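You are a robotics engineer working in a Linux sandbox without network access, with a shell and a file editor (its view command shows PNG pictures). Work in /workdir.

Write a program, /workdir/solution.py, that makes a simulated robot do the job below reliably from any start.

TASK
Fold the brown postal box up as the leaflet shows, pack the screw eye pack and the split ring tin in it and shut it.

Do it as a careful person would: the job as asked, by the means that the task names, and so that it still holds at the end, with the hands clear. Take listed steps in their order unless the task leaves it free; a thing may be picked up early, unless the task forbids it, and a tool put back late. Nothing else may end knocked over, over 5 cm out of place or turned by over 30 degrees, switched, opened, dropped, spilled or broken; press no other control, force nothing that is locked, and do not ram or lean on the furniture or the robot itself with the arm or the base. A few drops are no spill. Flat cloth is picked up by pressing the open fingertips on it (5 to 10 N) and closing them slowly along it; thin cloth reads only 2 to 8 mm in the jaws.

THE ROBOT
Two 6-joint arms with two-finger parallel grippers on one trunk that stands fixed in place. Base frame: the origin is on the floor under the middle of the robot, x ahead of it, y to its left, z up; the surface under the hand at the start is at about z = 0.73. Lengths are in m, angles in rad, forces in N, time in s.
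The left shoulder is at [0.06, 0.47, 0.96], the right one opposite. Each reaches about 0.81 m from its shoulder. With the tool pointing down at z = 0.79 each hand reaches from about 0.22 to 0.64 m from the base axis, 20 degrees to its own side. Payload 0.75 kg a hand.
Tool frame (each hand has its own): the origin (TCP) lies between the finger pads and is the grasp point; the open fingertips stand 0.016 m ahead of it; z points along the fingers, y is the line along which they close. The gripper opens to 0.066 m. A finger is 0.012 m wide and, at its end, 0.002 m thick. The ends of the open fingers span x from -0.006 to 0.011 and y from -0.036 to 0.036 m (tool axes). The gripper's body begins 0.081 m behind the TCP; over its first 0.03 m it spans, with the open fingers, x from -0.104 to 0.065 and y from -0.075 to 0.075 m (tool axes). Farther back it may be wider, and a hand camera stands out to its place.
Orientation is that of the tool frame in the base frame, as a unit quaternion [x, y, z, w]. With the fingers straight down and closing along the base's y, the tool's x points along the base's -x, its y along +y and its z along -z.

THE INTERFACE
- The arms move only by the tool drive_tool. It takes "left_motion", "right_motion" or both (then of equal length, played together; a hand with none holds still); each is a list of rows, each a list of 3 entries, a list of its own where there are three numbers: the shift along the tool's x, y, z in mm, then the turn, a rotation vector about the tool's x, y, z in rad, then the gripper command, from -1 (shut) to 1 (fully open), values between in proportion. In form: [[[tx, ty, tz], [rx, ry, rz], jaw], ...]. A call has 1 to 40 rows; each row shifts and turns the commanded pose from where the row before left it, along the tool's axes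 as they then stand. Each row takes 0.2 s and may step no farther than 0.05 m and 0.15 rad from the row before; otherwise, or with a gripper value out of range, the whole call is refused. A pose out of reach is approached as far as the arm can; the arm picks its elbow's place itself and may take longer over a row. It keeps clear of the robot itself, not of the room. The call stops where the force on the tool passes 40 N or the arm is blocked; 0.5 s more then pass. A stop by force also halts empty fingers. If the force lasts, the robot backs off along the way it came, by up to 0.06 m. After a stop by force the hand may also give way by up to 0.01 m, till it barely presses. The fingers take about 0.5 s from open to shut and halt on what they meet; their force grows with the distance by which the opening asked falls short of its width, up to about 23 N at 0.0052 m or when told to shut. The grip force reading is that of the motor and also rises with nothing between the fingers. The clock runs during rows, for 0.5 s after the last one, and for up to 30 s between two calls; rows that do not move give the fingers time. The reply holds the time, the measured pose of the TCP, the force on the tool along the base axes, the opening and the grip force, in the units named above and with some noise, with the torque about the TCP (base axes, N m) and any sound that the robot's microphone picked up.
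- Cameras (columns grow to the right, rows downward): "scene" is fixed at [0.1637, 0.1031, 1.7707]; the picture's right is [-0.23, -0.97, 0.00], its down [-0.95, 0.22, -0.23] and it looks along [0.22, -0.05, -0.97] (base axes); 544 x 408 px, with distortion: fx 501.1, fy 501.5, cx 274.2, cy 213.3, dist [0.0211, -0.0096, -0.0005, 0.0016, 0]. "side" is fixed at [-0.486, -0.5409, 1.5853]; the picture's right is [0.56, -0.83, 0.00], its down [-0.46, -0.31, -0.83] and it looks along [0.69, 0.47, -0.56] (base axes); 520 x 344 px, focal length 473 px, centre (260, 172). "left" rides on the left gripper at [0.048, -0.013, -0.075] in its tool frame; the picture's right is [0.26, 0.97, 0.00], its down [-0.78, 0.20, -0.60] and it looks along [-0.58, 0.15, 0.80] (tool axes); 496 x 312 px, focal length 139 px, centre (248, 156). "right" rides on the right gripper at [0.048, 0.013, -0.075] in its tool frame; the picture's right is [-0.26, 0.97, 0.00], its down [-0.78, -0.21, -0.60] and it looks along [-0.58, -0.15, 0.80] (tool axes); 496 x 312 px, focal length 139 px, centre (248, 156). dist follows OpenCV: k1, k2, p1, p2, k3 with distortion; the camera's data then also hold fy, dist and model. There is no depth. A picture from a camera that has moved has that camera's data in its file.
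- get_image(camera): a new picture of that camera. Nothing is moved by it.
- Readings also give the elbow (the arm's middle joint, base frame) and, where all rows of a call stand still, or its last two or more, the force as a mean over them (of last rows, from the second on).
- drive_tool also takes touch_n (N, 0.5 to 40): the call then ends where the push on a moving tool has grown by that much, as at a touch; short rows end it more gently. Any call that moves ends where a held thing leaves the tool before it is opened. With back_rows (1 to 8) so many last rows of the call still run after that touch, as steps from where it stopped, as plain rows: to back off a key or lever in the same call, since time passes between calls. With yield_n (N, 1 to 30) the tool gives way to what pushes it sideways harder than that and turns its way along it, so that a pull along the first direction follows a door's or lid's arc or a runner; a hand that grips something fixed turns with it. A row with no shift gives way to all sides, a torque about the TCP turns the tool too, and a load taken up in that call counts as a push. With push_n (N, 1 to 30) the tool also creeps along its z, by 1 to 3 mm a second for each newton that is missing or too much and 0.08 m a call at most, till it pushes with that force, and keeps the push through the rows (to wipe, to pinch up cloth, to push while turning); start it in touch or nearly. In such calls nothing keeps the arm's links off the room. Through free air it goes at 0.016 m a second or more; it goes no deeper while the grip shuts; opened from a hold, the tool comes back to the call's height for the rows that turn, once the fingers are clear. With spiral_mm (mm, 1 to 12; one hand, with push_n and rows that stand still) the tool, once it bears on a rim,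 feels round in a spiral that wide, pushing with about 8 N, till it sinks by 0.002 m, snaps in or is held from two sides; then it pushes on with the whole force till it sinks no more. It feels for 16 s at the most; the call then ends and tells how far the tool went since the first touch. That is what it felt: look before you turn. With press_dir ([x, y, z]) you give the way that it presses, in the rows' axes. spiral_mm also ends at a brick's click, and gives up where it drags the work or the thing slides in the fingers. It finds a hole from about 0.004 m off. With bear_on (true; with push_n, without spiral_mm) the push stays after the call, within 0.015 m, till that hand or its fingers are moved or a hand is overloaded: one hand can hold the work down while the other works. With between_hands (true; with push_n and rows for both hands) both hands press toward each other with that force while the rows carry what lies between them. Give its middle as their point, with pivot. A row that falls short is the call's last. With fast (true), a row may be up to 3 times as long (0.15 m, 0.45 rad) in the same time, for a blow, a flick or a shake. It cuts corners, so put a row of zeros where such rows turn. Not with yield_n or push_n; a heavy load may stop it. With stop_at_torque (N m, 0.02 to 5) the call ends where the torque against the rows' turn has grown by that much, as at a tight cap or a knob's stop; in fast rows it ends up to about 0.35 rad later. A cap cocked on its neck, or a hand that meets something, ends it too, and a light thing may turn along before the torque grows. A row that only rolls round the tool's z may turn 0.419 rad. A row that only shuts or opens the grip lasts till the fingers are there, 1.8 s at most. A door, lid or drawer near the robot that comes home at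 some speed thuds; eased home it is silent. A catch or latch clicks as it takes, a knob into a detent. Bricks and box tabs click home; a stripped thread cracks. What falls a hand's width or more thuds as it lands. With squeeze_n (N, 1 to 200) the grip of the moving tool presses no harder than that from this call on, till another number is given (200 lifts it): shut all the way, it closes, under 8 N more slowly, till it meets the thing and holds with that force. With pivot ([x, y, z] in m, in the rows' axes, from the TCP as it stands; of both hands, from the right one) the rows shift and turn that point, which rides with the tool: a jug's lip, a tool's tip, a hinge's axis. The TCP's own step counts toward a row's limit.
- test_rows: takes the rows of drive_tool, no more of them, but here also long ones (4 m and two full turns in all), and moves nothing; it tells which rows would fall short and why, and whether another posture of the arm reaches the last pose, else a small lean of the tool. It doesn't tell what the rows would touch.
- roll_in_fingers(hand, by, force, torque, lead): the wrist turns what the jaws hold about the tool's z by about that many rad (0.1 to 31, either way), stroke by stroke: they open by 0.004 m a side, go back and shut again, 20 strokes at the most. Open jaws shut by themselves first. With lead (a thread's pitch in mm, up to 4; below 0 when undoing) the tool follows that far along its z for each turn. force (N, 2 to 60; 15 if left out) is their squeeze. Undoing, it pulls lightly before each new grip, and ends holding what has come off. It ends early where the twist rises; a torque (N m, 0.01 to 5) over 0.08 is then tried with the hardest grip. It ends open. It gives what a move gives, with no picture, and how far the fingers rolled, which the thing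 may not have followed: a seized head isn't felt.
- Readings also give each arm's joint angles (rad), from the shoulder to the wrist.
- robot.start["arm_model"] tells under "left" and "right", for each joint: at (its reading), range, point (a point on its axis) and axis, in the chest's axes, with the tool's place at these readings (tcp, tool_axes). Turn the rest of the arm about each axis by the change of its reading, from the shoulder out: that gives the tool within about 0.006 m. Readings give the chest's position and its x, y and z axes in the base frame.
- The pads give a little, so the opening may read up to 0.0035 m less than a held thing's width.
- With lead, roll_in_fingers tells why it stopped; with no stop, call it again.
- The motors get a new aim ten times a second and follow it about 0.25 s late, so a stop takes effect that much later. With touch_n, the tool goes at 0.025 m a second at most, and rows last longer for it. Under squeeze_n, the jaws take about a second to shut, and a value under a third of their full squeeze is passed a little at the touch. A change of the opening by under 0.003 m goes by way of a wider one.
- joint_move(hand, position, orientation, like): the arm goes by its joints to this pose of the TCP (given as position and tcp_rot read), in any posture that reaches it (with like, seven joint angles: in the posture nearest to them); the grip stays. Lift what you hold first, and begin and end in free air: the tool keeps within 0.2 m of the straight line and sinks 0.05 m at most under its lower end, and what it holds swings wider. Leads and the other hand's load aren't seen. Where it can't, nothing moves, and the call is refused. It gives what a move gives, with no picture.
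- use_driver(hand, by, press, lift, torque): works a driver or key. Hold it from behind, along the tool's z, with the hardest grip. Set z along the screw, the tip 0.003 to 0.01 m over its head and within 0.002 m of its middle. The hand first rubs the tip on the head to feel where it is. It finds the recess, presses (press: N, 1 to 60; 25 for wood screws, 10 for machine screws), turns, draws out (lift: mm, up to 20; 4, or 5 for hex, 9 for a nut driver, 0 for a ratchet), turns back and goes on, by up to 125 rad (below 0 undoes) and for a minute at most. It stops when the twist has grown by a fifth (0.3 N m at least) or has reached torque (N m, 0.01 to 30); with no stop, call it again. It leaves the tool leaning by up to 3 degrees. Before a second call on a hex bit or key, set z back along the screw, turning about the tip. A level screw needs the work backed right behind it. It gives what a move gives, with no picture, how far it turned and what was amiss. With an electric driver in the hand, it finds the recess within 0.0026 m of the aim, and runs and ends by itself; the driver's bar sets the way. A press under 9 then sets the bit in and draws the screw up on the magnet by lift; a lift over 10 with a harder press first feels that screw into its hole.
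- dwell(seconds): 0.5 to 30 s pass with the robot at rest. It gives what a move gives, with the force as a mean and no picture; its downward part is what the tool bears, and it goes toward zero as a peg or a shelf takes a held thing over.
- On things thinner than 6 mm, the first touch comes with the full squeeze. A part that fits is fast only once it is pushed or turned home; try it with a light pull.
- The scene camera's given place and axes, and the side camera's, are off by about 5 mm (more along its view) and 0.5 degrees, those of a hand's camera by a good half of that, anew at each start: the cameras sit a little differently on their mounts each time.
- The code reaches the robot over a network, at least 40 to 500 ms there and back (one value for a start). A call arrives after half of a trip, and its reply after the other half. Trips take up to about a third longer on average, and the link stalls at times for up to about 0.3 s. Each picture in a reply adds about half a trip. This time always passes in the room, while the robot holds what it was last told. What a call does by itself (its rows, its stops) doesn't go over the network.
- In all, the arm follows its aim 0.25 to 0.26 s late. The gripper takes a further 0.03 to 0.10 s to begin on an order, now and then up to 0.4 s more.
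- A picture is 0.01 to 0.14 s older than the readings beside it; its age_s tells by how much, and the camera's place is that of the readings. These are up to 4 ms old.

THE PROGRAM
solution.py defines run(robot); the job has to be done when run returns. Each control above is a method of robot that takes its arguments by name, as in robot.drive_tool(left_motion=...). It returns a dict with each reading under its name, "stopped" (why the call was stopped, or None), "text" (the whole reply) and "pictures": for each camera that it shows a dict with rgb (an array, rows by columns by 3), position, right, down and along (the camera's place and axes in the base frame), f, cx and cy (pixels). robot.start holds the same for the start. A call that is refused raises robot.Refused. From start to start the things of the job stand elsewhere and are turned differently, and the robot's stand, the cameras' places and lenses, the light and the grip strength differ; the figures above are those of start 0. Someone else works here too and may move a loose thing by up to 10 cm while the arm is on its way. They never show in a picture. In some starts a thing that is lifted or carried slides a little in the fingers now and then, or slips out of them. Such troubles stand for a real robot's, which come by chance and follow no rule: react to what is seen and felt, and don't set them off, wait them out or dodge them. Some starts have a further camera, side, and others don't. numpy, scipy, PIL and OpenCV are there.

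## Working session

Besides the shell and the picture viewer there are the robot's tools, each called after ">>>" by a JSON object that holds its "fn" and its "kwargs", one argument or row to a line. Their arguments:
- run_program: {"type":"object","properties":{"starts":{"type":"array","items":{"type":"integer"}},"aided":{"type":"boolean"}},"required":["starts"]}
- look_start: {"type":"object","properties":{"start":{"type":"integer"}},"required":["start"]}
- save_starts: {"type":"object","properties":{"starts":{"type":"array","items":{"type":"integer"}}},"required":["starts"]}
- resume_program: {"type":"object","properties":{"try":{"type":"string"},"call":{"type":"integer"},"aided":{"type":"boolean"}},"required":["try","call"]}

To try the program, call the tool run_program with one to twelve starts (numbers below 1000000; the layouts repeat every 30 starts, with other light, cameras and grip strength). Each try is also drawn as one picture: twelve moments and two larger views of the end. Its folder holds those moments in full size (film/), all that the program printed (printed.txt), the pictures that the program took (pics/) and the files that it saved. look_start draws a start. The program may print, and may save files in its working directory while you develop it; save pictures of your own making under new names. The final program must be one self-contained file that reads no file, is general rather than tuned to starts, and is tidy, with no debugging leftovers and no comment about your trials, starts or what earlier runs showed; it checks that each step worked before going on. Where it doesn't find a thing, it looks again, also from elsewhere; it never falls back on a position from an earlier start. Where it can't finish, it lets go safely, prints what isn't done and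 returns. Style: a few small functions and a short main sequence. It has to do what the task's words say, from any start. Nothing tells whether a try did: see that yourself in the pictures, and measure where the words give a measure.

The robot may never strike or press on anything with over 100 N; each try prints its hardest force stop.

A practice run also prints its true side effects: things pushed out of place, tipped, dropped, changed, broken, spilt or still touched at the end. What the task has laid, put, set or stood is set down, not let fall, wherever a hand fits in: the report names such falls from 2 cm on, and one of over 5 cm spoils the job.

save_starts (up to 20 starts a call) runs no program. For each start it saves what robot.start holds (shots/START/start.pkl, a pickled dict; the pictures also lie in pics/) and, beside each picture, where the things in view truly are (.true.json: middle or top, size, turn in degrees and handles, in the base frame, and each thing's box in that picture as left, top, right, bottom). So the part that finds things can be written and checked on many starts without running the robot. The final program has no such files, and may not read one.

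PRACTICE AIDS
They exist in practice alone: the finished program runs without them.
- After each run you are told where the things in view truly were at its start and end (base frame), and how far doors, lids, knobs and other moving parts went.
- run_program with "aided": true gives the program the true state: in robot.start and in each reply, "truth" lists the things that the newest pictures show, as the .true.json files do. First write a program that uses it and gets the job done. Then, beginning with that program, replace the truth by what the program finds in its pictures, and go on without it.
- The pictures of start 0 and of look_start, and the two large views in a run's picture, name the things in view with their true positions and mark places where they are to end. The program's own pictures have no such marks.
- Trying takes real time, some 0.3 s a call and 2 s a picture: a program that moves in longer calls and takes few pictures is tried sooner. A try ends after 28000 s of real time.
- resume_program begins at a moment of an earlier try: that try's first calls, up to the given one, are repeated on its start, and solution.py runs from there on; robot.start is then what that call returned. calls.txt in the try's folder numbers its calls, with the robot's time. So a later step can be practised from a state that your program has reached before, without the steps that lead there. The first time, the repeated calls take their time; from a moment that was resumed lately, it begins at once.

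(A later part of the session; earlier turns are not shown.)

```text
truly, at the start (base frame, m): brown postal box middle [0.477, 0.019, 0.731], turned 176.0 degrees; screw eye pack middle [0.443, 0.464, 0.738], turned 44.0 degrees; brown postal box inside top [0.477, 0.017, 0.733], turned 176.0 degrees; split ring tin middle [0.621, -0.257, 0.738], turned -159.0 degrees; brown postal box right front ear middle [0.358, 0.12, 0.731], turned to -0.0 degrees (shut 90.0, open 0.0); brown postal box inner wall middle [0.488, 0.18, 0.731], turned to -0.0 degrees (shut 90.0, open 0.0); brown postal box wall top middle [0.486, 0.148, 0.731], turned to -0.0 degrees (shut 90.0, open 0.0); brown postal box front wall middle [0.484, 0.115, 0.731], turned to -0.0 degrees (shut 90.0, open 0.0); brown postal box right side middle [0.351, 0.028, 0.731], turned to -0.0 degrees (shut 90.0, open 0.0); brown postal box left front ear middle [0.609, 0.103, 0.731], turned to -0.0 degrees (shut 90.0, open 0.0); brown postal box right back ear middle [0.345, -0.065, 0.731], turned to 0.0 degrees (shut 90.0, open 0.0); brown postal box back wall middle [0.471, -0.077, 0.731], turned to -0.0 degrees (shut 90.0, open 0.0); brown postal box left side middle [0.603, 0.011, 0.731], turned to -0.0 degrees (shut 90.0, open 0.0)
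truly, at the end (base frame, m): brown postal box middle [0.364, -0.003, 0.731], turned -179.0 degrees; screw eye pack middle [0.393, -0.005, 0.741], turned -90.0 degrees; brown postal box inside top [0.364, -0.005, 0.733], turned -179.0 degrees; split ring tin middle [0.328, -0.011, 0.741], turned -89.0 degrees; brown postal box wall top middle [0.363, 0.061, 0.791], turned to 89.6 degrees (shut 90.0, open 0.0); brown postal box right back ear middle [0.298, -0.067, 0.761], turned to 89.5 degrees (shut 90.0, open 0.0); brown postal box back wall middle [0.365, -0.071, 0.761], turned to 88.0 degrees (shut 90.0, open 0.0); brown postal box front wall middle [0.363, 0.064, 0.761], turned to 89.5 degrees (shut 90.0, open 0.0); brown postal box right front ear middle [0.296, 0.06, 0.761], turned to 89.6 degrees (shut 90.0, open 0.0); brown postal box inner wall middle [0.363, 0.057, 0.761], turned to 89.7 degrees (shut 90.0, open 0.0); brown postal box lid flap middle [0.363, 0.052, 0.759], turned to 84.8 degrees (shut 90.0, open 0.0); brown postal box left front ear middle [0.43, 0.061, 0.761], turned to 89.6 degrees (shut 90.0, open 0.0); brown postal box left back ear middle [0.432, -0.066, 0.761], turned to 89.5 degrees (shut 90.0, open 0.0); brown postal box lid middle [0.364, -0.01, 0.787], turned to 95.0 degrees (shut 90.0, open 0.0); brown postal box right lid wing middle [0.274, -0.009, 0.765], turned to 94.8 degrees (shut 90.0, open 0.0); brown postal box right side middle [0.267, -0.004, 0.761], turned to 89.9 degrees (shut 90.0, open 0.0)
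truly, parts that move: brown postal box right front ear turns from 90 (shut) to 0 (open) degrees: -0 at the start, -69 to 155.2 on the way, 89.6 at the end; brown postal box inner wall turns from 90 (shut) to 0 (open) degrees: -0 at the start, -0 to 106.8 on the way, 89.7 at the end; brown postal box wall top turns from 90 (shut) to 0 (open) degrees: -0 at the start, -0.4 to 98.1 on the way, 89.6 at the end; brown postal box front wall turns from 90 (shut) to 0 (open) degrees: -0 at the start, -0.1 to 90.4 on the way, 89.5 at the end; brown postal box right side turns from 90 (shut) to 0 (open) degrees: -0 at the start, -0 to 158.4 on the way, 89.9 at the end; brown postal box left front ear turns from 90 (shut) to 0 (open) degrees: -0 at the start, -72 to 152.6 on the way, 89.6 at the end; brown postal box right back ear turns from 90 (shut) to 0 (open) degrees: 0 at the start, -68.9 to 155.6 on the way, 89.5 at the end; brown postal box back wall turns from 90 (shut) to 0 (open) degrees: -0 at the start, -0.1 to 90.4 on the way, 88 at the end
Trying to fold up the near side: the near side stands at 2 degrees.
The box is folded up, packed and shut.

start 178: the program ran to its end; ended at 1045 s after 524 calls; force stops 0; side effects: none; picture: runs/087_start178/film.png
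truly, at the start (base frame, m): brown postal box middle [0.433, -0.14, 0.731], turned 23.0 degrees; screw eye pack middle [0.498, 0.27, 0.738], turned 83.0 degrees; brown postal box inside top [0.432, -0.139, 0.733], turned 23.0 degrees; split ring tin middle [0.386, -0.368, 0.738], turned -101.0 degrees; brown postal box lid flap middle [0.325, 0.111, 0.731], turned to -0.0 degrees (shut 90.0, open 0.0); brown postal box lid middle [0.359, 0.032, 0.731], turned to -0.0 degrees (shut 90.0, open 0.0); brown postal box right lid wing middle [0.462, 0.08, 0.731], turned to 0.0 degrees (shut 90.0, open 0.0); brown postal box left lid wing middle [0.253, -0.01, 0.731], turned to 0.0 degrees (shut 90.0, open 0.0); brown postal box back wall middle [0.395, -0.052, 0.731], turned to -0.0 degrees (shut 90.0, open 0.0); brown postal box left front ear middle [0.354, -0.275, 0.731], turned to -0.0 degrees (shut 90.0, open 0.0); brown postal box left side middle [0.317, -0.19, 0.731], turned to -0.0 degrees (shut 90.0, open 0.0); brown postal box right back ear middle [0.512, -0.005, 0.731], turned to 0.0 degrees (shut 90.0, open 0.0); brown postal box left back ear middle [0.281, -0.105, 0.731], turned to 0.0 degrees (shut 90.0, open 0.0); brown postal box front wall middle [0.471, -0.229, 0.731], turned to -0.0 degrees (shut 90.0, open 0.0); brown postal box wall top middle [0.484, -0.259, 0.731], turned to 0.0 degrees (shut 90.0, open 0.0); brown postal box inner wall middle [0.497, -0.289, 0.731], turned to 0.0 degrees (shut 90.0, open 0.0)
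truly, at the end (base frame, m): brown postal box middle [0.363, -0.006, 0.731], turned -1.0 degrees; screw eye pack middle [0.393, 0.0, 0.741], turned 89.0 degrees; split ring tin middle [0.329, -0.004, 0.741], turned -29.0 degrees; brown postal box wall top middle [0.361, -0.07, 0.791], turned to 89.2 degrees (shut 90.0, open 0.0); brown postal box front wall middle [0.361, -0.073, 0.761], turned to 89.5 degrees (shut 90.0, open 0.0); brown postal box left front ear middle [0.294, -0.068, 0.761], turned to 89.6 degrees (shut 90.0, open 0.0); brown postal box inner wall middle [0.361, -0.066, 0.762], turned to 90.1 degrees (shut 90.0, open 0.0); brown postal box left back ear middle [0.297, 0.059, 0.761], turned to 89.5 degrees (shut 90.0, open 0.0); brown postal box lid flap middle [0.361, -0.061, 0.759], turned to 84.8 degrees (shut 90.0, open 0.0); brown postal box back wall middle [0.364, 0.061, 0.761], turned to 88.0 degrees (shut 90.0, open 0.0); brown postal box right front ear middle [0.428, -0.071, 0.761], turned to 89.6 degrees (shut 90.0, open 0.0); brown postal box right back ear middle [0.431, 0.056, 0.761], turned to 89.5 degrees (shut 90.0, open 0.0); brown postal box lid middle [0.363, 0.001, 0.787], turned to 95.0 degrees (shut 90.0, open 0.0); brown postal box left side middle [0.266, -0.004, 0.761], turned to 89.9 degrees (shut 90.0, open 0.0); brown postal box left lid wing middle [0.272, 0.001, 0.765], turned to 93.3 degrees (shut 90.0, open 0.0); brown postal box right side middle [0.459, -0.008, 0.761], turned to 89.9 degrees (shut 90.0, open 0.0)
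truly, parts that move: brown postal box lid flap turns from 90 (shut) to 0 (open) degrees: -0 at the start, -0 to 116.7 on the way, 84.8 at the end; brown postal box lid turns from 90 (shut) to 0 (open) degrees: -0 at the start, -0.3 to 95.1 on the way, 95 at the end; brown postal box right lid wing turns from 90 (shut) to 0 (open) degrees: 0 at the start, 0 to 166.5 on the way, 94.7 at the end; brown postal box left lid wing turns from 90 (shut) to 0 (open) degrees: 0 at the start, 0 to 166.9 on the way, 93.3 at the end; brown postal box back wall turns from 90 (shut) to 0 (open) degrees: -0 at the start, -0.1 to 90.4 on the way, 88 at the end; brown postal box left front ear turns from 90 (shut) to 0 (open) degrees: -0 at the start, -69.3 to 155.1 on the way, 89.6 at the end; brown postal box left side turns from 90 (shut) to 0 (open) degrees: -0 at the start, -0 to 158.4 on the way, 89.9 at the end; brown postal box right back ear turns from 90 (shut) to 0 (open) degrees: 0 at the start, -72.1 to 152.6 on the way, 89.5 at the end
The box is folded up, packed and shut.
```

```bash
cd /workdir; cmp solution.py dev/sol_087.py && echo same; wc -l solution.py src/*.py; cat src/j_job.py; cat runs/087_start155/printed.txt | tail -40
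```

```text
same
  1436 solution.py
   177 src/a_model.py
   324 src/b_vision.py
   250 src/c_motion.py
    60 src/d_setup.py
    55 src/e_drag.py
   133 src/f_fold.py
    60 src/g_roll.py
    40 src/h_lid.py
   127 src/i_items.py
   210 src/j_job.py
  2872 total
# ---------------------------------------------------------------------------------- the steps

def get_ready(cell):
    for arm in cell.arms:
        cell.jump(arm, *rest_key(arm)[:2])
    calibrate(cell)


def bring(cell, x, y, turn, inset=0):
    """Slide the box to where both hands can work on it, at least `inset` from the table's near edge."""
    mirror = cell.state["mirror"]
    goal = np.array([max(x, cell.table_edge + inset), mirror * y, 90 + mirror * (turn - 90)], float)
    for drags in range(5):
        off = way_to(cell, goal)
        if np.linalg.norm(off[:2]) < 9 + drags and abs(off[2]) < 3.5 + drags / 2:
            return
        drag(cell, goal)
        retire(cell)
        inspect(cell)
    raise Failed("the box does not slide into place")


def loosen(cell, arm, flap):
    """Flick a flat flap till it stands clear of the table."""
    flicks = 0
    while cell.state[flap.name] < 8:
        if flicks == 3:
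            raise Failed(f"the {flap.name} does not come off the table")
        flick(cell, arm, flap)
        flicks += 1
        cell.state[flap.name] = 24
        cell.look(flap.name)


def fold_side(cell, flap, spot, peak):
    hold(cell, cell.back, stance(0, -0.6, level(150)), spot)
    loosen(cell, cell.front, flap)
    fold_over(cell, cell.front, flap, peak)
    cell.state.update({name: -30 for name, part in PANELS.items() if part.parent == flap.name})


def hold_base(cell, end):
    """Hold the base down with one hand; returns the other, which is to work at this end."""
    arm, holder = (cell.back, cell.front)[::end]
    hold(cell, holder, stance(0, 0.6 * end, level(90 - 60 * end)), (0, -45 * end), 15)
    return arm


def fold_ears(cell, end):
    """Fold both ears at the lid's end (1) or at the front (-1) inward."""
    arm = hold_base(cell, end)
    for side in (1, -1):
        fold_ear(cell, arm, side, end, -1, -48, 115)
        fold_ear(cell, arm, side, end, 1, 25, 152)


def square_sides(cell):
    """Set the sides upright, as the ears of a leaning side would keep the inner wall from going home."""
    arm = hold_base(cell, -1)
    for side in (1, -1):
        square_up(cell, arm, side)
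    retire(cell)
    if measure(inspect(cell), cell.state, "far side") < 85.5:
        raise Failed("the far side leans out")


def roll_front(cell):
    """Raise the front wall, roll the inner wall over the ears and pinch the two together."""
    if tabs_locked(cell):
        return
    arm, state = cell.front, cell.state
    hold(cell, cell.back, stance(0, -1.05, level(120)), (0, 35), 24)
    loosen(cell, arm, Flap("front wall", 0, 123, 190, 0, -Y))
    keys = roll_keys(cell, state["front wall"], min(state["wall top"] + state["inner wall"], 90))
    behind = [0, -19, 16]
    cell.move({arm: [shifted(cell, keys[0], behind + 70 * Z), shifted(cell, keys[0], behind, 20)]})
    cell.move({arm: keys + keys[-1:]})
    slide_down(cell, arm)
    pinch_home(cell, arm)


def lock_tabs(cell):
    """Press the double wall down till both its tabs have clicked into the base."""
    for shift in (0, 40, -40):
        press_ridge(cell, cell.front, 24, shift=shift)
        if tabs_locked(cell):
            return
        lift_off(cell, cell.front)
    raise Failed("the tabs have not clicked home")


def fold_on_lid(cell, flap, holding, spot, peak):
    hold(cell, cell.front, holding, spot)
    loosen(cell, cell.back, flap)
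    fold_over(cell, cell.back, flap, peak, narrowest=-0.2)


def lift_and_lower(cell, keys, lowest):
    """Take the lid up through these keys, let its creases yield and ease it back down."""
    arm, down = cell.back, [shifted(cell, key, 0 * Z, 30) for key in keys[:lowest:-2]]
    cell.move({arm: [shifted(cell, keys[0], [0, 40, 60]), shifted(cell, keys[0], 25 * Y, 20),
                     keys[0]._replace(step=5), *keys, *keys[-1:] * 10]})
    cell.move({arm: down + [shifted(cell, down[-1], 30 * Y, 20)]})


def raise_lid(cell):
    """Stand the back wall up with the lid nearly straight, so that the wings clear the ears."""
    arm, slope = cell.back, cell.state["back wall"] + cell.state["lid"]
    if slope < 12:
        lift_and_lower(cell, [lift_key(cell, turn) for turn in np.linspace(0, 75, 14)], 0)
    if slope < 60:
        lift_and_lower(cell, [lid_key(cell, wall, min(10 + wall / 2, 24), 85 + wall / 18, min(wall / 10, 2))
                              for wall in np.linspace(0, 90, 19)], 5)
    keys = [lid_key(cell, wall, 35, 16, wall / 15, lean=1.3) for wall in np.linspace(35, 90, 10)]
    cell.move({arm: [shifted(cell, keys[0], [0, 45, 25]), *keys, *[lid_key(cell, 90, 35, 16, 6, 1)] * 2,
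                     cradle_key(cell, 54, gap=-6)._replace(step=8), cradle_key(cell, 54)]})
    check_reached(arm, "the back wall does not go up")


def shut(cell):
    """Close the lid while the other hand bends the flap in behind the front wall."""
    front, back = cell.front, cell.back
    press_ridge(cell, front, 20, 1)
    raise_lid(cell)
    before = flap_key(cell, 54, 60)
    cell.move({front: [shifted(cell, key, shift, step) for key, shift, step in (
        (front.aim, [0, 0, 0], None), (front.aim, [0, -30, 10], 10), (front.aim, [0, -50, 50], 20),
        (before, [0, -30, 20], 20), (before, [0, -5, 10], 20))]})
    cell.move({front: [flap_key(cell, 54, flap, force) for flap, force in np.linspace((60, 0), (114, 3), 8)]})
    lids = np.linspace(54, 74, 8)
    cell.move({front: [flap_key(cell, lid, 114) for lid in lids], back: [cradle_key(cell, lid) for lid in lids]})
    check_reached(back, "the flap does not go in behind the front wall")
    cell.move({front: [shifted(cell, front.aim, [0, -15, 3], 5), shifted(cell, front.aim, [0, -50, 40], 20)]})
    cell.move({back: [cradle_key(cell, lid, 4) for lid in (77, 81, 85, 88, 90, 90)]})
    cell.move({back: [cradle_key(cell, 90, 10)] * 3})
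    cell.wait(5)
    cell.move({back: [shifted(cell, back.aim, shift, step) for shift, step in (
        ([0, 0, 0], None), ([0, 8, 8], 2), ([0, 60, 100], 15))]})


DOUBLE_WALL = {"front wall": 90, "wall top": 85, "inner wall": 95}

# A step: what it is for, where the box must lie for it, what is done, the angles that the creases
# which it folds are to have afterward, and by how much they may fall short.
Step = namedtuple("Step", "name place act creases slack", defaults=[20])
STEPS = [
    Step("find the flat box", None, get_ready, {}),
    Step("make room beside the pack", None, lambda cell: clear_away(cell, PACK), {}),
    Step("make room beside the tin", None, lambda cell: clear_away(cell, TIN), {}),
    Step("fold up the far side", (375, 50, 180), lambda cell: fold_side(
        cell, Flap("far side", 0, 59, 126, 0.6, -X), (45, 25), 156), {"far side": 90}),
    Step("fold up the near side", (418, 0, 174, 178), lambda cell: fold_side(
        cell, Flap("near side", 0, 59, 126, 0.4, -X), (-45, 25), 152), {"near side": 90}),
    Step("fold in the back ears", (385, 20, 180), lambda cell: fold_ears(cell, 1),
         {"near back ear": 87, "far back ear": 87}),
    Step("fold in the front ears", (385, 20, 180), lambda cell: fold_ears(cell, -1),
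         {"near front ear": 87, "far front ear": 87}),
    Step("square up the sides", (385, 20, 180), square_sides, {}),
    Step("roll the front wall over", (385, 20, 180), roll_front, DOUBLE_WALL),
    Step("lock the front wall's tabs", None, lock_tabs, {}),
    Step("fold up the near wing", (408, 120, 180, 174), lambda cell: fold_on_lid(
        cell, Flap("near wing", 205, 51.4, 110, -0.7, X), stance(-0.3, 0.7, X), (-30, 188), 158),
        {"near wing": 96}),
    Step("fold up the far wing", (385, 110, 180), lambda cell: fold_on_lid(
        cell, Flap("far wing", 205, 51.4, 110, -0.5, X), stance(-0.4, 0.5, level(75)), (22, 195), 158),
        {"far wing": 96}),
    Step("fold up the flap", (385, 110, 180), lambda cell: fold_on_lid(
        cell, Flap("flap", -15, 51, 175, 0.3, Y), stance(-0.9, 0.5, level(165)), (10, 178), 105),
        {"flap": 62}),
    Step("pack the screw eye pack", (360, 0, 180), lambda cell: pack(cell, PACK), {}),
    Step("pack the split ring tin", None, lambda cell: pack(cell, TIN), {}),
    Step("shut the lid", None, shut, {"back wall": 89, "lid": 91, "flap": 88}, 9)]
TRIES = 4


def attempt(cell, step):
    """Try a step once, clear the hands and check the creases; returns what went wrong, if anything."""
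    trouble = None
    try:
        if step.place:
            bring(cell, *step.place)
        step.act(cell)
    except (Failed, cell.robot.Refused) as failure:
        trouble = str(failure)
    retire(cell)
    cell.state.update(step.creases)
    inspect(cell, *(name for name in step.creases if not (name in DOUBLE_WALL and tabs_locked(cell))))
    short = [f"the {name} stands at {cell.state[name]:.0f} degrees"
             for name, angle in step.creases.items() if cell.state[name] < angle - step.slack]
    return trouble or ", ".join(short) or None


def complete(cell, step):
    for _ in range(TRIES):
        trouble = attempt(cell, step)
        if trouble is None:
            return
        print(f"Trying to {step.name}: {trouble}.")
    raise Failed(trouble)


def run(robot):
    cell = Cell(robot)
    for done, step in enumerate(STEPS):
        try:
            complete(cell, step)
        except (Failed, robot.Refused) as failure:
            print(f"Giving up, as {failure}. Not done: {'; '.join(left.name for left in STEPS[done:])}.")
            return
    print("The box is folded up, packed and shut.")
Trying to shut the lid: the lid stands at 63 degrees, the flap stands at 6 degrees.
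Trying to shut the lid: the lid stands at 73 degrees, the flap stands at -29 degrees.
Trying to shut the lid: the lid stands at 73 degrees, the flap stands at -28 degrees.
Trying to shut the lid: the lid stands at 63 degrees, the flap stands at 6 degrees.
Giving up, as the lid stands at 63 degrees, the flap stands at 6 degrees. Not done: shut the lid.
```

```bash
cd /workdir; cat src/b_vision.py
```

```text
# ------------------------------------------------------------------------------ the pictures
# The state is a dict: "place" (x, y, turn) and "mirror" of the box, each crease's angle under its
# panel's name, "scene" (that camera's shift and turn) and, for each hand, the errors of its six
# joint readings followed by the shift and turn of its camera on the mount.

View = namedtuple("View", "name rgb cardness focal centre origin axes joints")
Edges = namedtuple("Edges", "view owners points normals pixels")
ARM_SPREAD = np.array([0.03, 0.02, 0.02, 0.06, 0.06, 0.06, 2, 2, 3, 0.005, 0.005, 0.005])
SCENE_SPREAD = np.array([4, 4, 8, 0.008, 0.008, 0.008])
CARD_TINT = np.array([0.17, 0, -0.31])  # logarithms of the card's red, green and blue over its green
FINGER = np.array([(19.08, 53.52, -35), (7.88, 33.33, 16.42), (-1.72, 32.86, 15.16),
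                   (-18.65, 37.25, -35)])


def make_view(name, picture, joints=None, gains=1):
    """An undistorted picture with its camera; a hand camera's place is in the tool frame."""
    rgb, focal = np.float32(np.multiply(picture["rgb"], gains)), picture["f"]
    if "dist" in picture:
        lens = [np.array([[focal, 0, picture["cx"]], [0, fy, picture["cy"]], [0, 0, 1]])
                for fy in (picture["fy"], focal)]
        rgb = cv2.undistort(rgb, lens[0], np.array(picture["dist"], float), None, lens[1])
    if name in SIDE:
        origin = np.array([48.0, -13 * SIDE[name], -75])
        frame = axes([-0.577, 0.153 * SIDE[name], 0.802], [0.2565 * SIDE[name], 0.9665, 0])
        frame = np.column_stack([frame[:, 1], -frame[:, 0], frame[:, 2]])
    else:
        origin = 1000 * np.array(picture["position"])
        frame = np.column_stack([picture[k] for k in ("right", "down", "along")])
    cardness = np.clip((redness(rgb) - 0.03) * 10, -1, 1) * (rgb.max(-1) > 45)
    centre = np.array([picture["cx"], picture["cy"]]) - 0.5
    return View(name, rgb, cardness, focal, centre, origin, frame, joints)


def redness(rgb):
    """Above zero on brown card, below zero on the green table."""
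    return (rgb[..., 0] - rgb[..., 1]) / (rgb.max(-1) + 10)


def tool_pose(view, state):
    return forward(SIDE[view.name], view.joints + state[view.name][:6])


def camera(view, state):
    error = state[view.name][-6:]
    origin, frame = view.origin + error[:3], rot(error[3:]) @ view.axes
    if view.name in SIDE:
        p, R = tool_pose(view, state)
        return p + R @ origin, R @ frame
    return origin, frame


def project(view, state, points):
    """Pixels of these points; those behind the camera go far off the picture."""
    origin, frame = camera(view, state)
    d = (points - origin) @ frame
    return view.centre + view.focal * d[..., :2] / np.maximum(d[..., 2:], 2)


def sample(image, pixels, outside=0.0):
    at = [pixels[..., 1], pixels[..., 0]]
    if image.ndim == 3:
        return np.stack([sample(layer, pixels, outside) for layer in np.moveaxis(image, 2, 0)], -1)
    return map_coordinates(image, at, order=1, cval=outside)


RIM = np.vstack([part.rim for part in PANELS.values()])
RIM_NORMALS = np.vstack([part.normals for part in PANELS.values()])
RIM_OWNERS = np.repeat(np.arange(len(PANELS)), [len(part.rim) for part in PANELS.values()])


def placed(poses, owners, points):
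    """Points of the flat blank, moved along with the panels that own them."""
    R, t = (np.array(part)[owners] for part in zip(*poses.values()))
    return np.einsum("nij,...nj->...ni", R, points) + t


def silhouette(view, state):
    """The pixels that the box would cover."""
    mask = np.zeros(view.cardness.shape, np.float32)
    faces = placed(panel_poses(state), RIM_OWNERS, np.stack([RIM, RIM + CARD * Z]))
    pixels = np.round(16 * project(view, state, faces)).astype(np.int32)
    for owner in range(len(PANELS)):
        hull = cv2.convexHull(pixels[:, RIM_OWNERS == owner].reshape(-1, 2))
        cv2.fillConvexPoly(mask, hull, 1.0, shift=4)
    return mask


def overlap(views, state):
    """How well the box as believed covers card and spares the table, in pixels."""
    return sum(float((silhouette(view, state) * view.cardness).sum()) for view in views)


def choose(views, state, options):
    """Adopt whichever of these changes to the state fits the pictures best."""
    state.update(max(options, key=lambda option: overlap(views, {**state, **option})))


def find_steps(view, level, pixels, normals, reach):
    """Where `level` falls most steeply along each normal, and the colours before and after."""
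    along = np.arange(-reach - 3, reach + 3.1, 0.5)
    colours = sample(view.rgb, pixels[:, None] + normals[:, None] * along[:, None])
    values, rows = level(colours), np.arange(len(pixels))[:, None]
    best = (values[:, 4:-8] - values[:, 8:-4]).argmax(1)
    window = best[:, None] + np.arange(13)
    values, colours = values[rows, window], colours[rows, window]
    share = np.clip((values - values[:, -1:]) / (values[:, :1] - values[:, -1:] + 1e-6), 0, 1)
    offset = along[best] + 0.5 * (share.sum(1) - 0.5)
    return pixels + normals * offset[:, None], colours[:, 0], colours[:, -1]


def picture_normals(view, state, points, tangents, outward):
    """Pixels of edge points, and the edges' normals in the picture on the outward side."""
    pixels = project(view, state, points)
    run = project(view, state, tangents) - pixels
    normals = run[..., ::-1] * [1, -1] / (np.linalg.norm(run, axis=-1, keepdims=True) + 1e-9)
    sign = np.sign(((project(view, state, outward) - pixels) * normals).sum(-1, keepdims=True))
    return pixels, normals * sign


def card_edges(view, state, reach):
    """Points of the box's outline, matched with steps from card to table in the picture."""
    poses = panel_poses(state)
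    pixels, normals = picture_normals(view, state, *placed(poses, RIM_OWNERS, np.stack(
        [RIM, RIM + np.cross(Z, RIM_NORMALS), RIM + RIM_NORMALS])))
    upper = project(view, state, placed(poses, RIM_OWNERS, RIM + CARD * Z))
    raised = ((upper - pixels) * normals).sum(1, keepdims=True) > 0
    pixels, points = np.where(raised, upper, pixels), RIM + raised * CARD * Z
    free = sample(silhouette(view, state), pixels + 3 * normals, 1.0) == 0
    found, inside, outside = find_steps(view, lambda c: c[..., 0] - c[..., 1], pixels, normals, reach)
    good = (free & (redness(inside) > 0.07) & (redness(outside) < 0.02) & (inside.max(1) > 40)
            & (redness(inside) - redness(outside) > 0.15) & (outside.max(1) > 0.35 * inside.max(1)))
    return Edges(view, RIM_OWNERS[good], points[good], normals[good], found[good])


def finger_edges(view, state, reach):
    """Points of the open fingers' outline, matched with steps from dark to bright."""
    spans = ((0.2, 0.92, 14), (0.25, 0.75, 5), (0.06, 0.8, 14))
    rows = [(m * (a + t * (b - a)), m * (b - a) / 100, m * (a + t * (b - a) - FINGER.mean(0)) / 100)
            for m in ([1, 1, 1], [1, -1, 1])
            for a, b, span in zip(FINGER, FINGER[1:], spans) for t in np.linspace(*span)]
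    points, tangents, outward = np.moveaxis(rows, 1, 0)
    p, R = tool_pose(view, state)
    pixels, normals = picture_normals(
        view, state, *(p + np.stack([points, points + tangents, points + outward]) @ R.T))
    found, inside, outside = find_steps(view, lambda c: -c.mean(-1), pixels, normals, reach)
    good = outside.mean(1) > 1.6 * inside.mean(1) + 8
    return Edges(view, None, points[good], normals[good], found[good])


def misfit(matches, state):
    """Distances, in pixels, between the edges as believed and as seen."""
    poses, errors = panel_poses(state), []
    for view, owners, points, normals, pixels in matches:
        if owners is None:
            p, R = tool_pose(view, state)
            points, weight = p + points @ R.T, 2
        else:
            points, weight = placed(poses, owners, points), 1
        errors.append(weight * ((project(view, state, points) - pixels) * normals).sum(1))
    return np.concatenate(errors)


def fit(views, state, spreads, prior=None, reaches=(8, 4, 2), finders=(card_edges,)):
    """Adjust the named parts of the state to the edges seen; returns how many edge points agree."""
    prior = {**state, **(prior or {})}
    mean = np.hstack([prior[name] for name in spreads])
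    spread = np.hstack(list(spreads.values()))
    cuts = np.cumsum([np.size(value) for value in spreads.values()])[:-1]

    def unpack(x):
        parts = np.split(mean + x * spread, cuts)
        return {name: part if len(part) > 1 else part[0] for name, part in zip(spreads, parts)}

    def residuals(x):
        errors = misfit(matches, {**state, **unpack(x)}) / scale
        return np.r_[np.sign(errors) * np.sqrt(np.log1p(errors ** 2)), x]

    x = (np.hstack([state[name] for name in spreads]) - mean) / spread
    for reach in reaches:
        matches = [find(view, state, reach) for view in views for find in finders
                   if find is card_edges or view.name in SIDE]
        scale = max(0.6, reach / 4)
        x = least_squares(residuals, x, max_nfev=12, ftol=1e-4).x
        state.update(unpack(x))
    return int((abs(misfit(matches, state)) < 1).sum())


CELL = 3.0
GRID = np.stack(np.meshgrid(np.arange(90, 780, CELL), np.arange(-660, 660, CELL)), -1)
IN_REACH = ((GRID[..., 0] > 220) & (abs(GRID[..., 1]) < 620)
            & (np.linalg.norm(abs(GRID) - shoulder(1)[:2], axis=-1) < 690))


def from_above(view, state, image, height, outside=0.0):
    """A picture's values on the grid of the table, for things of this height."""
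    points = np.dstack([GRID, np.full(GRID.shape[:2], TABLE + height)])
    return sample(image, project(view, state, points), outside)


def white_balance(view):
    """Gains that give the card, the redder of the two colours before the robot, its usual tint."""
    colours = from_above(view, new_state(), view.rgb, 0)[(abs(GRID - [410, 0]) < [130, 500]).all(-1)]
    colours = colours[colours.max(1) > 45] + 1
    tints = np.log(colours / colours[:, 1:2])
    card = tints[:, 0] > np.percentile(tints[:, 0], [10, 90]).mean()
    return np.exp(np.clip(CARD_TINT - np.median(tints[card], 0), -0.16, 0.16))


def stencil(outlines, turn, margin=0):
    """Grid weights that average over these outlines, less the average over a band round them."""
    half = int((max(np.linalg.norm(o, axis=1).max() for o in outlines) + margin) / CELL) + 2
    inside = np.zeros((2 * half + 1,) * 2, np.float32)
    for outline in outlines:
        cells = np.array(outline)[:, :2] @ rot(np.radians(turn) * Z)[:2, :2].T / CELL + half
        cv2.fillPoly(inside, [np.round(16 * cells).astype(np.int32)], 1.0, shift=4)
    width = 2 * int(margin / CELL) + 1
    band = cv2.dilate(inside, cv2.getStructuringElement(cv2.MORPH_ELLIPSE, (width, width))) - inside
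    return inside / inside.sum() - band / max(band.sum(), 1)


def sweep(evidence, weights):
    return cv2.filter2D(evidence, -1, weights, borderType=cv2.BORDER_CONSTANT)


def best_match(scores_at, turns):
    """The highest score over the grid and these turns, and its place (x, y, turn)."""
    turn = max(turns, key=lambda turn: scores_at(turn)[IN_REACH].max())
    scores = scores_at(turn) * IN_REACH
    near = np.linalg.norm(GRID - GRID[np.unravel_index(scores.argmax(), scores.shape)], axis=-1) < 10
    weights = np.maximum(scores[near] - 0.9 * scores.max(), 1e-9)
    return scores.max(), np.r_[np.average(GRID[near], 0, weights), turn]


def new_state():
    state = {name: 0.0 for name, part in PANELS.items() if part.parent}
    state.update(place=np.zeros(3), mirror=1, scene=np.zeros(6), left=np.zeros(12), right=np.zeros(12))
    return state


def find_blank(views, state):
    """Search the whole table for the flat blank; returns how many edge points agree."""
    evidence = sum(from_above(view, state, view.cardness, CARD) for view in views) / len(views)
    outlines = [part.rim for part in PANELS.values()]
    _, state["place"] = best_match(lambda turn: sweep(evidence, stencil(outlines, turn, 20)), range(0, 360, 4))
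    state["mirror"] = 1 if polar(state["place"][2])[0] < 0 else -1
    return fit(views, state, {"place": [20, 20, 5]})


def find_table_edge(view, state):
    """The x of the table's near edge, a step too sharp for a shadow; 0 if it is nowhere near the work."""
    colours = np.log(from_above(view, state, view.rgb, 0)[abs(GRID[:, 0, 1]) < 400] + 10)
    steps, x = colours[:, 3:] - colours[:, :-3], GRID[0, 5:-4, 0] - CELL / 2
    sharp = np.maximum(abs(steps[:, 3:-3]) - abs(steps[:, 6:] + steps[:, :-6]) / 2, 0)
    strength = np.median(np.linalg.norm(sharp, axis=-1), 0) * (x > 220) * (x < 300)
    return x[strength.argmax()] if strength.max() > 0.23 else 0


def find_tin(view, state):
    """Score and place of the tin: a disc that is redder or pinker than all round it."""
    red, green, blue = np.moveaxis(view.rgb, 2, 0)
    pinkness = np.clip((red + blue - 2 * green) / (view.rgb.max(-1) + 30), -0.1, 0.3) / 0.4
    evidence = from_above(view, state, pinkness, 9)
    disc = 26 * np.array([polar(angle) for angle in range(0, 360, 15)])
    return best_match(lambda turn: sweep(evidence, stencil([disc], turn, 12)), [0])


def find_pack(view, state):
    """Score and place of the pack: an orange stripe along one edge of a dark oblong, less the print."""
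    yellowness = (view.rgb[..., 1] - view.rgb[..., 2]) / (view.rgb.max(-1) + 10)
    orange = np.clip(np.minimum(6 * (redness(view.rgb) - 0.22), 12 * (yellowness - 0.05)), 0, 1)
    orange, dark = (cv2.morphologyEx(from_above(view, state, image, 17), cv2.MORPH_CLOSE, np.ones((3, 3)))
                    for image in (orange, -np.log(view.rgb.mean(-1) + 10)))

    def scores_at(turn):
        stripe, body, *sides = (stencil([strip(y0, 41, y1, 41)], turn)
                                for y0, y1 in ((-22, -13), (-7, 22), (-40, -28), (32, 44)))
        striped = sweep(orange, stripe) - np.maximum(sweep(orange, body), sweep(orange, sides[0]))
        darker = sweep(dark, body) - np.maximum(*(sweep(dark, side) for side in sides))
        return striped * np.clip(4 * darker, 0, 1)

    return best_match(scores_at, range(0, 360, 4))


def climb(views, state, steps):
    """Shift and turn the box as believed for as long as it covers more card."""
    moves = np.vstack([np.zeros(3), np.diag([1, 1, 0.3]), -np.diag([1, 1, 0.3])])
    for step in steps:
        before = None
        while before is None or (before != state["place"]).any():
            before = state["place"]
            choose(views, state, [{"place": before + step * move} for move in moves])


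def observe(views, state, creases=()):
    """Update the box's place and these creases, which may fall short; returns how many edge points agree."""
    trials = [dict(state), dict(state)]
    climb(views, trials[1], (48, 24, 12))
    for trial in trials * 2:
        for name in creases:
            trial[name] = max(np.linspace(state[name], 0, 16), key=lambda angle: (
                overlap(views, {**trial, name: angle}) + 3 * angle))
        climb(views, trial, (6,))
    choose(views, state, trials)
    low = {name: 6 for name in creases if state[name] < 70}
    return fit(views, state, {"place": [10, 10, 3], **low}, reaches=(10, 5, 3, 2))


def measure(views, state, name):
    """The angle of a nearly upright wall whose top edge shows against the table."""
    trial = {**state, name: 86}
    fit(views, trial, {"place": [10, 10, 3], name: 8}, reaches=(5, 3, 2))
    return trial[name]


def search_round(views, state):
    """Look for the box all round the place where it was."""
    options = []
    for shift in np.ndindex(3, 3, 3):
        trial = {**state, "place": state["place"] + (np.array(shift) - 1) * [80, 80, 25]}
        climb(views, trial, (24, 12))
        options.append({"place": trial["place"]})
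    choose(views, state, options)
```

```bash
cd /workdir; cat src/a_model.py; cat src/h_lid.py; ls runs/087_start155/pics | tail -30; ls runs/087_start155
```

```text
"""Fold a postal box from its flat blank, pack two things in it and shut it.

Lengths are in mm. The box frame lies on the table under the middle of the box's base: X points
toward the robot, Y toward the lid, Z up. It is mirrored where the lid lies to the left, so that
the same moves serve with the hands' parts exchanged.
"""
import re
from collections import namedtuple
from contextlib import suppress

import cv2
import numpy as np
from scipy.ndimage import map_coordinates
from scipy.optimize import least_squares
from scipy.spatial.transform import Rotation

X, Y, Z = np.eye(3)
TABLE = 730.0


class Failed(Exception):
    """A step of the job could not be done."""


def unit(v):
    return np.asarray(v, float) / np.linalg.norm(v)


def rot(v):
    return cv2.Rodrigues(np.asarray(v, float))[0]


def rotvec(R):
    return Rotation.from_matrix(R).as_rotvec()


def axes(along, across):
    """Tool axes with z along one direction and y as near as may be to the other."""
    z = unit(along)
    y = unit(across - z * np.dot(across, z))
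    return np.column_stack([np.cross(y, z), y, z])


def polar(degrees):
    return np.array([np.cos(np.radians(degrees)), np.sin(np.radians(degrees))])


# ---------------------------------------------------------------------------------- the arms

SIDE = {"left": 1, "right": -1}
UPPER_ARM, FOREARM, HAND = np.array([60.0, 0, 300]), 300.0, 199.7
FLANGE = np.array([[0, 0, 1.0], [0, 1, 0], [-1, 0, 0]])
LIMITS = np.array([[-3.05, -1.81, 0.04, -3.05, -1.83, -3.05], [3.05, 1.22, 3.1, 3.05, 2.19, 3.05]])
SOFTNESS = np.array([13, 3.4, 3.4, 12, 16, 40]) * 1e-6  # rad per N mm
TIP = np.array([3.0, 0, 16])


def shoulder(side):
    return np.array([60.0, 470 * side, 960])


def chain(side, q):
    """The tool's place and axes, and a point and the direction of each joint's axis."""
    waist = rot(-side * q[0] * Z)
    upper = waist @ rot(q[1] * Y)
    fore = upper @ rot((q[2] - np.pi / 2) * Y)
    rolled = fore @ rot(-side * q[3] * X)
    R = rolled @ rot(q[4] * Y) @ rot(-side * q[5] * X) @ FLANGE
    elbow = shoulder(side) + upper @ UPPER_ARM
    wrist = elbow + FOREARM * fore[:, 0]
    points = [shoulder(side)] * 2 + [elbow] + [wrist] * 3
    turns = [-side * Z, waist[:, 1], waist[:, 1], -side * fore[:, 0], rolled[:, 1], -side * R[:, 2]]
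    return wrist + HAND * R[:, 2], R, np.array(points), np.array(turns)


def forward(side, q):
    return chain(side, q)[:2]


def inverse(side, p, R):
    """The joint angles that give this pose, with the elbow up and the wrist bent down."""
    w = p - HAND * R[:, 2] - shoulder(side)
    upper, crank = np.linalg.norm(UPPER_ARM), np.arctan2(UPPER_ARM[0], UPPER_ARM[2])
    cosine = (w @ w - upper ** 2 - FOREARM ** 2) / (2 * upper * FOREARM)
    if abs(cosine) > 1:
        raise Failed(f"a hand cannot reach {p.round()}")
    heading, bend = np.arctan2(w[1], w[0]), np.arccos(cosine)
    lift = np.arctan2(np.hypot(w[0], w[1]), w[2]) - crank
    lift -= np.arctan2(FOREARM * np.sin(bend), upper + FOREARM * cosine)
    M = (rot(heading * Z) @ rot((lift + bend + crank - np.pi / 2) * Y)).T @ R @ FLANGE.T
    q = np.array([-side * heading, lift, bend + crank, -side * np.arctan2(M[1, 0], -M[2, 0]),
                  np.arccos(np.clip(M[0, 0], -1, 1)), -side * np.arctan2(M[0, 1], M[0, 2])])
    if (q < LIMITS[0]).any() or (q > LIMITS[1]).any():
        raise Failed(f"a hand cannot take its pose at {p.round()}")
    return q


def friction_band(side, q):
    """How far each joint rests from its command after turning up and after turning down."""
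    _, R, points, _ = chain(side, q)
    out = unit((points[3] - points[0]) * [1, 1, 0])
    load = (points[3] + points[2] / 2 - 1.5 * points[0] + 80 * R[:, 2]) @ out / 1000
    return (np.array([-5, 21 * load - 4.4, -1, -1, 0, -2]) / 1000,
            np.array([5, 60 * load, 12.5, 1, 6, 2]) / 1000)


def give(side, q, force):
    """How far each joint yields when the tool exerts this force."""
    p, _, points, turns = chain(side, q)
    return SOFTNESS * (np.cross(turns, p - points) @ force)


# ----------------------------------------------------------------------------------- the box

CARD = 3.0
Panel = namedtuple("Panel", "parent hinge out rim normals")


def panel(parent, hinge, out, corners):
    """A piece of card that points `out` from a crease `hinge` away from the base's middle."""
    corners = np.array(corners, float)
    rim, normals = [], []
    for a, b in zip(corners, np.roll(corners, -1, 0)):
        count = max(2, int(np.linalg.norm(b - a) / 5))
        normal = unit([b[1] - a[1], a[0] - b[0], 0])
        normal *= np.sign(normal[:2] @ (a - corners.mean(0)))
        rim += [[*point, 0] for point in np.linspace(a, b, count + 1)[:-1]]
        normals += [normal] * count
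    return Panel(parent, hinge * out + CARD / 2 * Z, out, np.array(rim), np.array(normals))


def strip(y0, half0, y1, half1):
    return [(half0, y0), (half1, y1), (-half1, y1), (-half0, y0)]


def blank():
    """The panels of the flat blank, each after the one that it hangs on."""
    side = np.array([(96.5, -63), (155.4, -63), (155.4, 63), (96.5, 63)])
    ear = np.array([(99, 63), (153.5, 63), (153.5, 103.2), (143.4, 123.2), (99, 123.2)])
    wing = np.array([(91.5, 132.8), (106.1, 136.1), (119.5, 147.9), (132, 166.1), (142.9, 187.8),
                     (142.9, 222), (91.5, 242.5)])
    panels = {
        "base": panel(None, 0, X, strip(-66.5, 96.5, 66.5, 96.5)),
        "front wall": panel("base", 66.5, -Y, strip(-66.5, 96.5, -125.5, 96.5)),
        "wall top": panel("front wall", 125.5, -Y, strip(-125.5, 93.7, -132, 93.7)),
        "inner wall": panel("wall top", 132, -Y, strip(-132, 93.7, -189.6, 90.8)),
        "back wall": panel("base", 66.5, Y, strip(66.5, 96.5, 126, 96.5)),
        "lid": panel("back wall", 126, Y, strip(126, 91.5, 248.5, 91.5)),
        "flap": panel("lid", 248.5, Y, strip(248.5, 87.3, 299.4, 75.4))}
    for name, s in (("near", 1), ("far", -1)):
        panels[f"{name} side"] = panel("base", 96.5, s * X, side * [s, 1])
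        panels[f"{name} front ear"] = panel(f"{name} side", 63, -Y, ear * [s, -1])
        panels[f"{name} back ear"] = panel(f"{name} side", 63, Y, ear * [s, 1])
        panels[f"{name} wing"] = panel("lid", 91.5, s * X, wing * [s, 1])
    return panels


PANELS = blank()


def box_frame(state):
    """Axes and origin of the box frame."""
    x, y, turn = state["place"]
    return rot(np.radians(turn) * Z) * [state["mirror"], 1, 1], np.array([x, y, TABLE])


def panel_poses(state):
    """For each panel, the rotation and shift that take it from the flat blank to where it is."""
    poses = {"base": box_frame(state)}
    for name, part in PANELS.items():
        if part.parent:
            R, t = poses[part.parent]
            fold = rot(np.radians(state[name]) * np.array([part.out[1], -part.out[0], 0]))
            poses[name] = R @ fold, t + R @ (part.hinge - fold @ part.hinge)
    return poses


def press_ridge(cell, arm, force, lean=0.0, shift=0):
    """Press on the top of the double front wall."""
    pose, ridge = stance(0, lean, -X, -0.3), np.array([shift, -63.5 + 2 * lean, 64 + 3 * lean])
    cell.move({arm: [cell.key(pose, ridge + 50 * Z), cell.key(pose, ridge + 8 * Z, 20), cell.key(pose, ridge, 3)]
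               + [cell.key(pose, ridge, 3, -force * Z)] * 2})


def rising(angle):
    """The direction of the back wall, lid or flap when turned up this far from the table."""
    return polar(angle) @ [Y, Z]


def lid_point(wall, lid, radius):
    return PANELS["back wall"].hinge + 59.5 * rising(wall) + radius * rising(wall + lid)


def lid_key(cell, wall, lid, radius, force, jaw=-1, lean=0.93):
    """The key whose upper finger holds the lid at these angles, this far from its crease."""
    face = max(wall + lid, 70)
    tip = lid_point(wall, lid, 122.5) - (122.5 - radius) * rising(face) - 3 * rising(face + 90)
    return cell.key(stance(0, -lean, -Y, jaw, 1), np.maximum(tip, [-np.inf, -np.inf, 10]), 30,
                    force * rising(wall + lid + 90))


def cradle_key(cell, lid, force=3, gap=1):
    """One finger on the lid, the other behind the back wall."""
    return lid_key(cell, 90, lid, (47.5 - gap) / polar(lid)[1] - 3 / np.tan(np.radians(lid)), force, 1)


def flap_key(cell, lid, flap, force=3):
    turn = 90 + lid + flap
    tip = lid_point(90, lid, 122.5) + 28 * rising(turn) - 5 * rising(turn + 90)
    return cell.key(stance(0, 1, -X, -0.3), tip, 30, force * rising(turn + 90))


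def lift_key(cell, turn):
    """The key that lifts the lid by pushing on the foot of its half-folded flap."""
    tip = lid_point(0.47 * turn, 0.53 * turn, 122.5) + 10 * rising(turn + 64) - 2 * rising(turn + 154)
    return cell.key(stance(0, -0.93, -Y, -1, 1), tip, 30, min(2, turn / 10) * rising(turn + 154))

498_scene.json
498_scene.png
499_left.json
499_left.png
500_right.json
500_right.png
522_scene.json
522_scene.png
523_left.json
523_left.png
524_right.json
524_right.png
540_scene.json
540_scene.png
541_left.json
541_left.png
542_right.json
542_right.png
558_scene.json
558_scene.png
559_left.json
559_left.png
560_right.json
560_right.png
576_scene.json
576_scene.png
577_left.json
577_left.png
578_right.json
578_right.png
calls.txt
film
film.png
pics
printed.txt
solution.py
```

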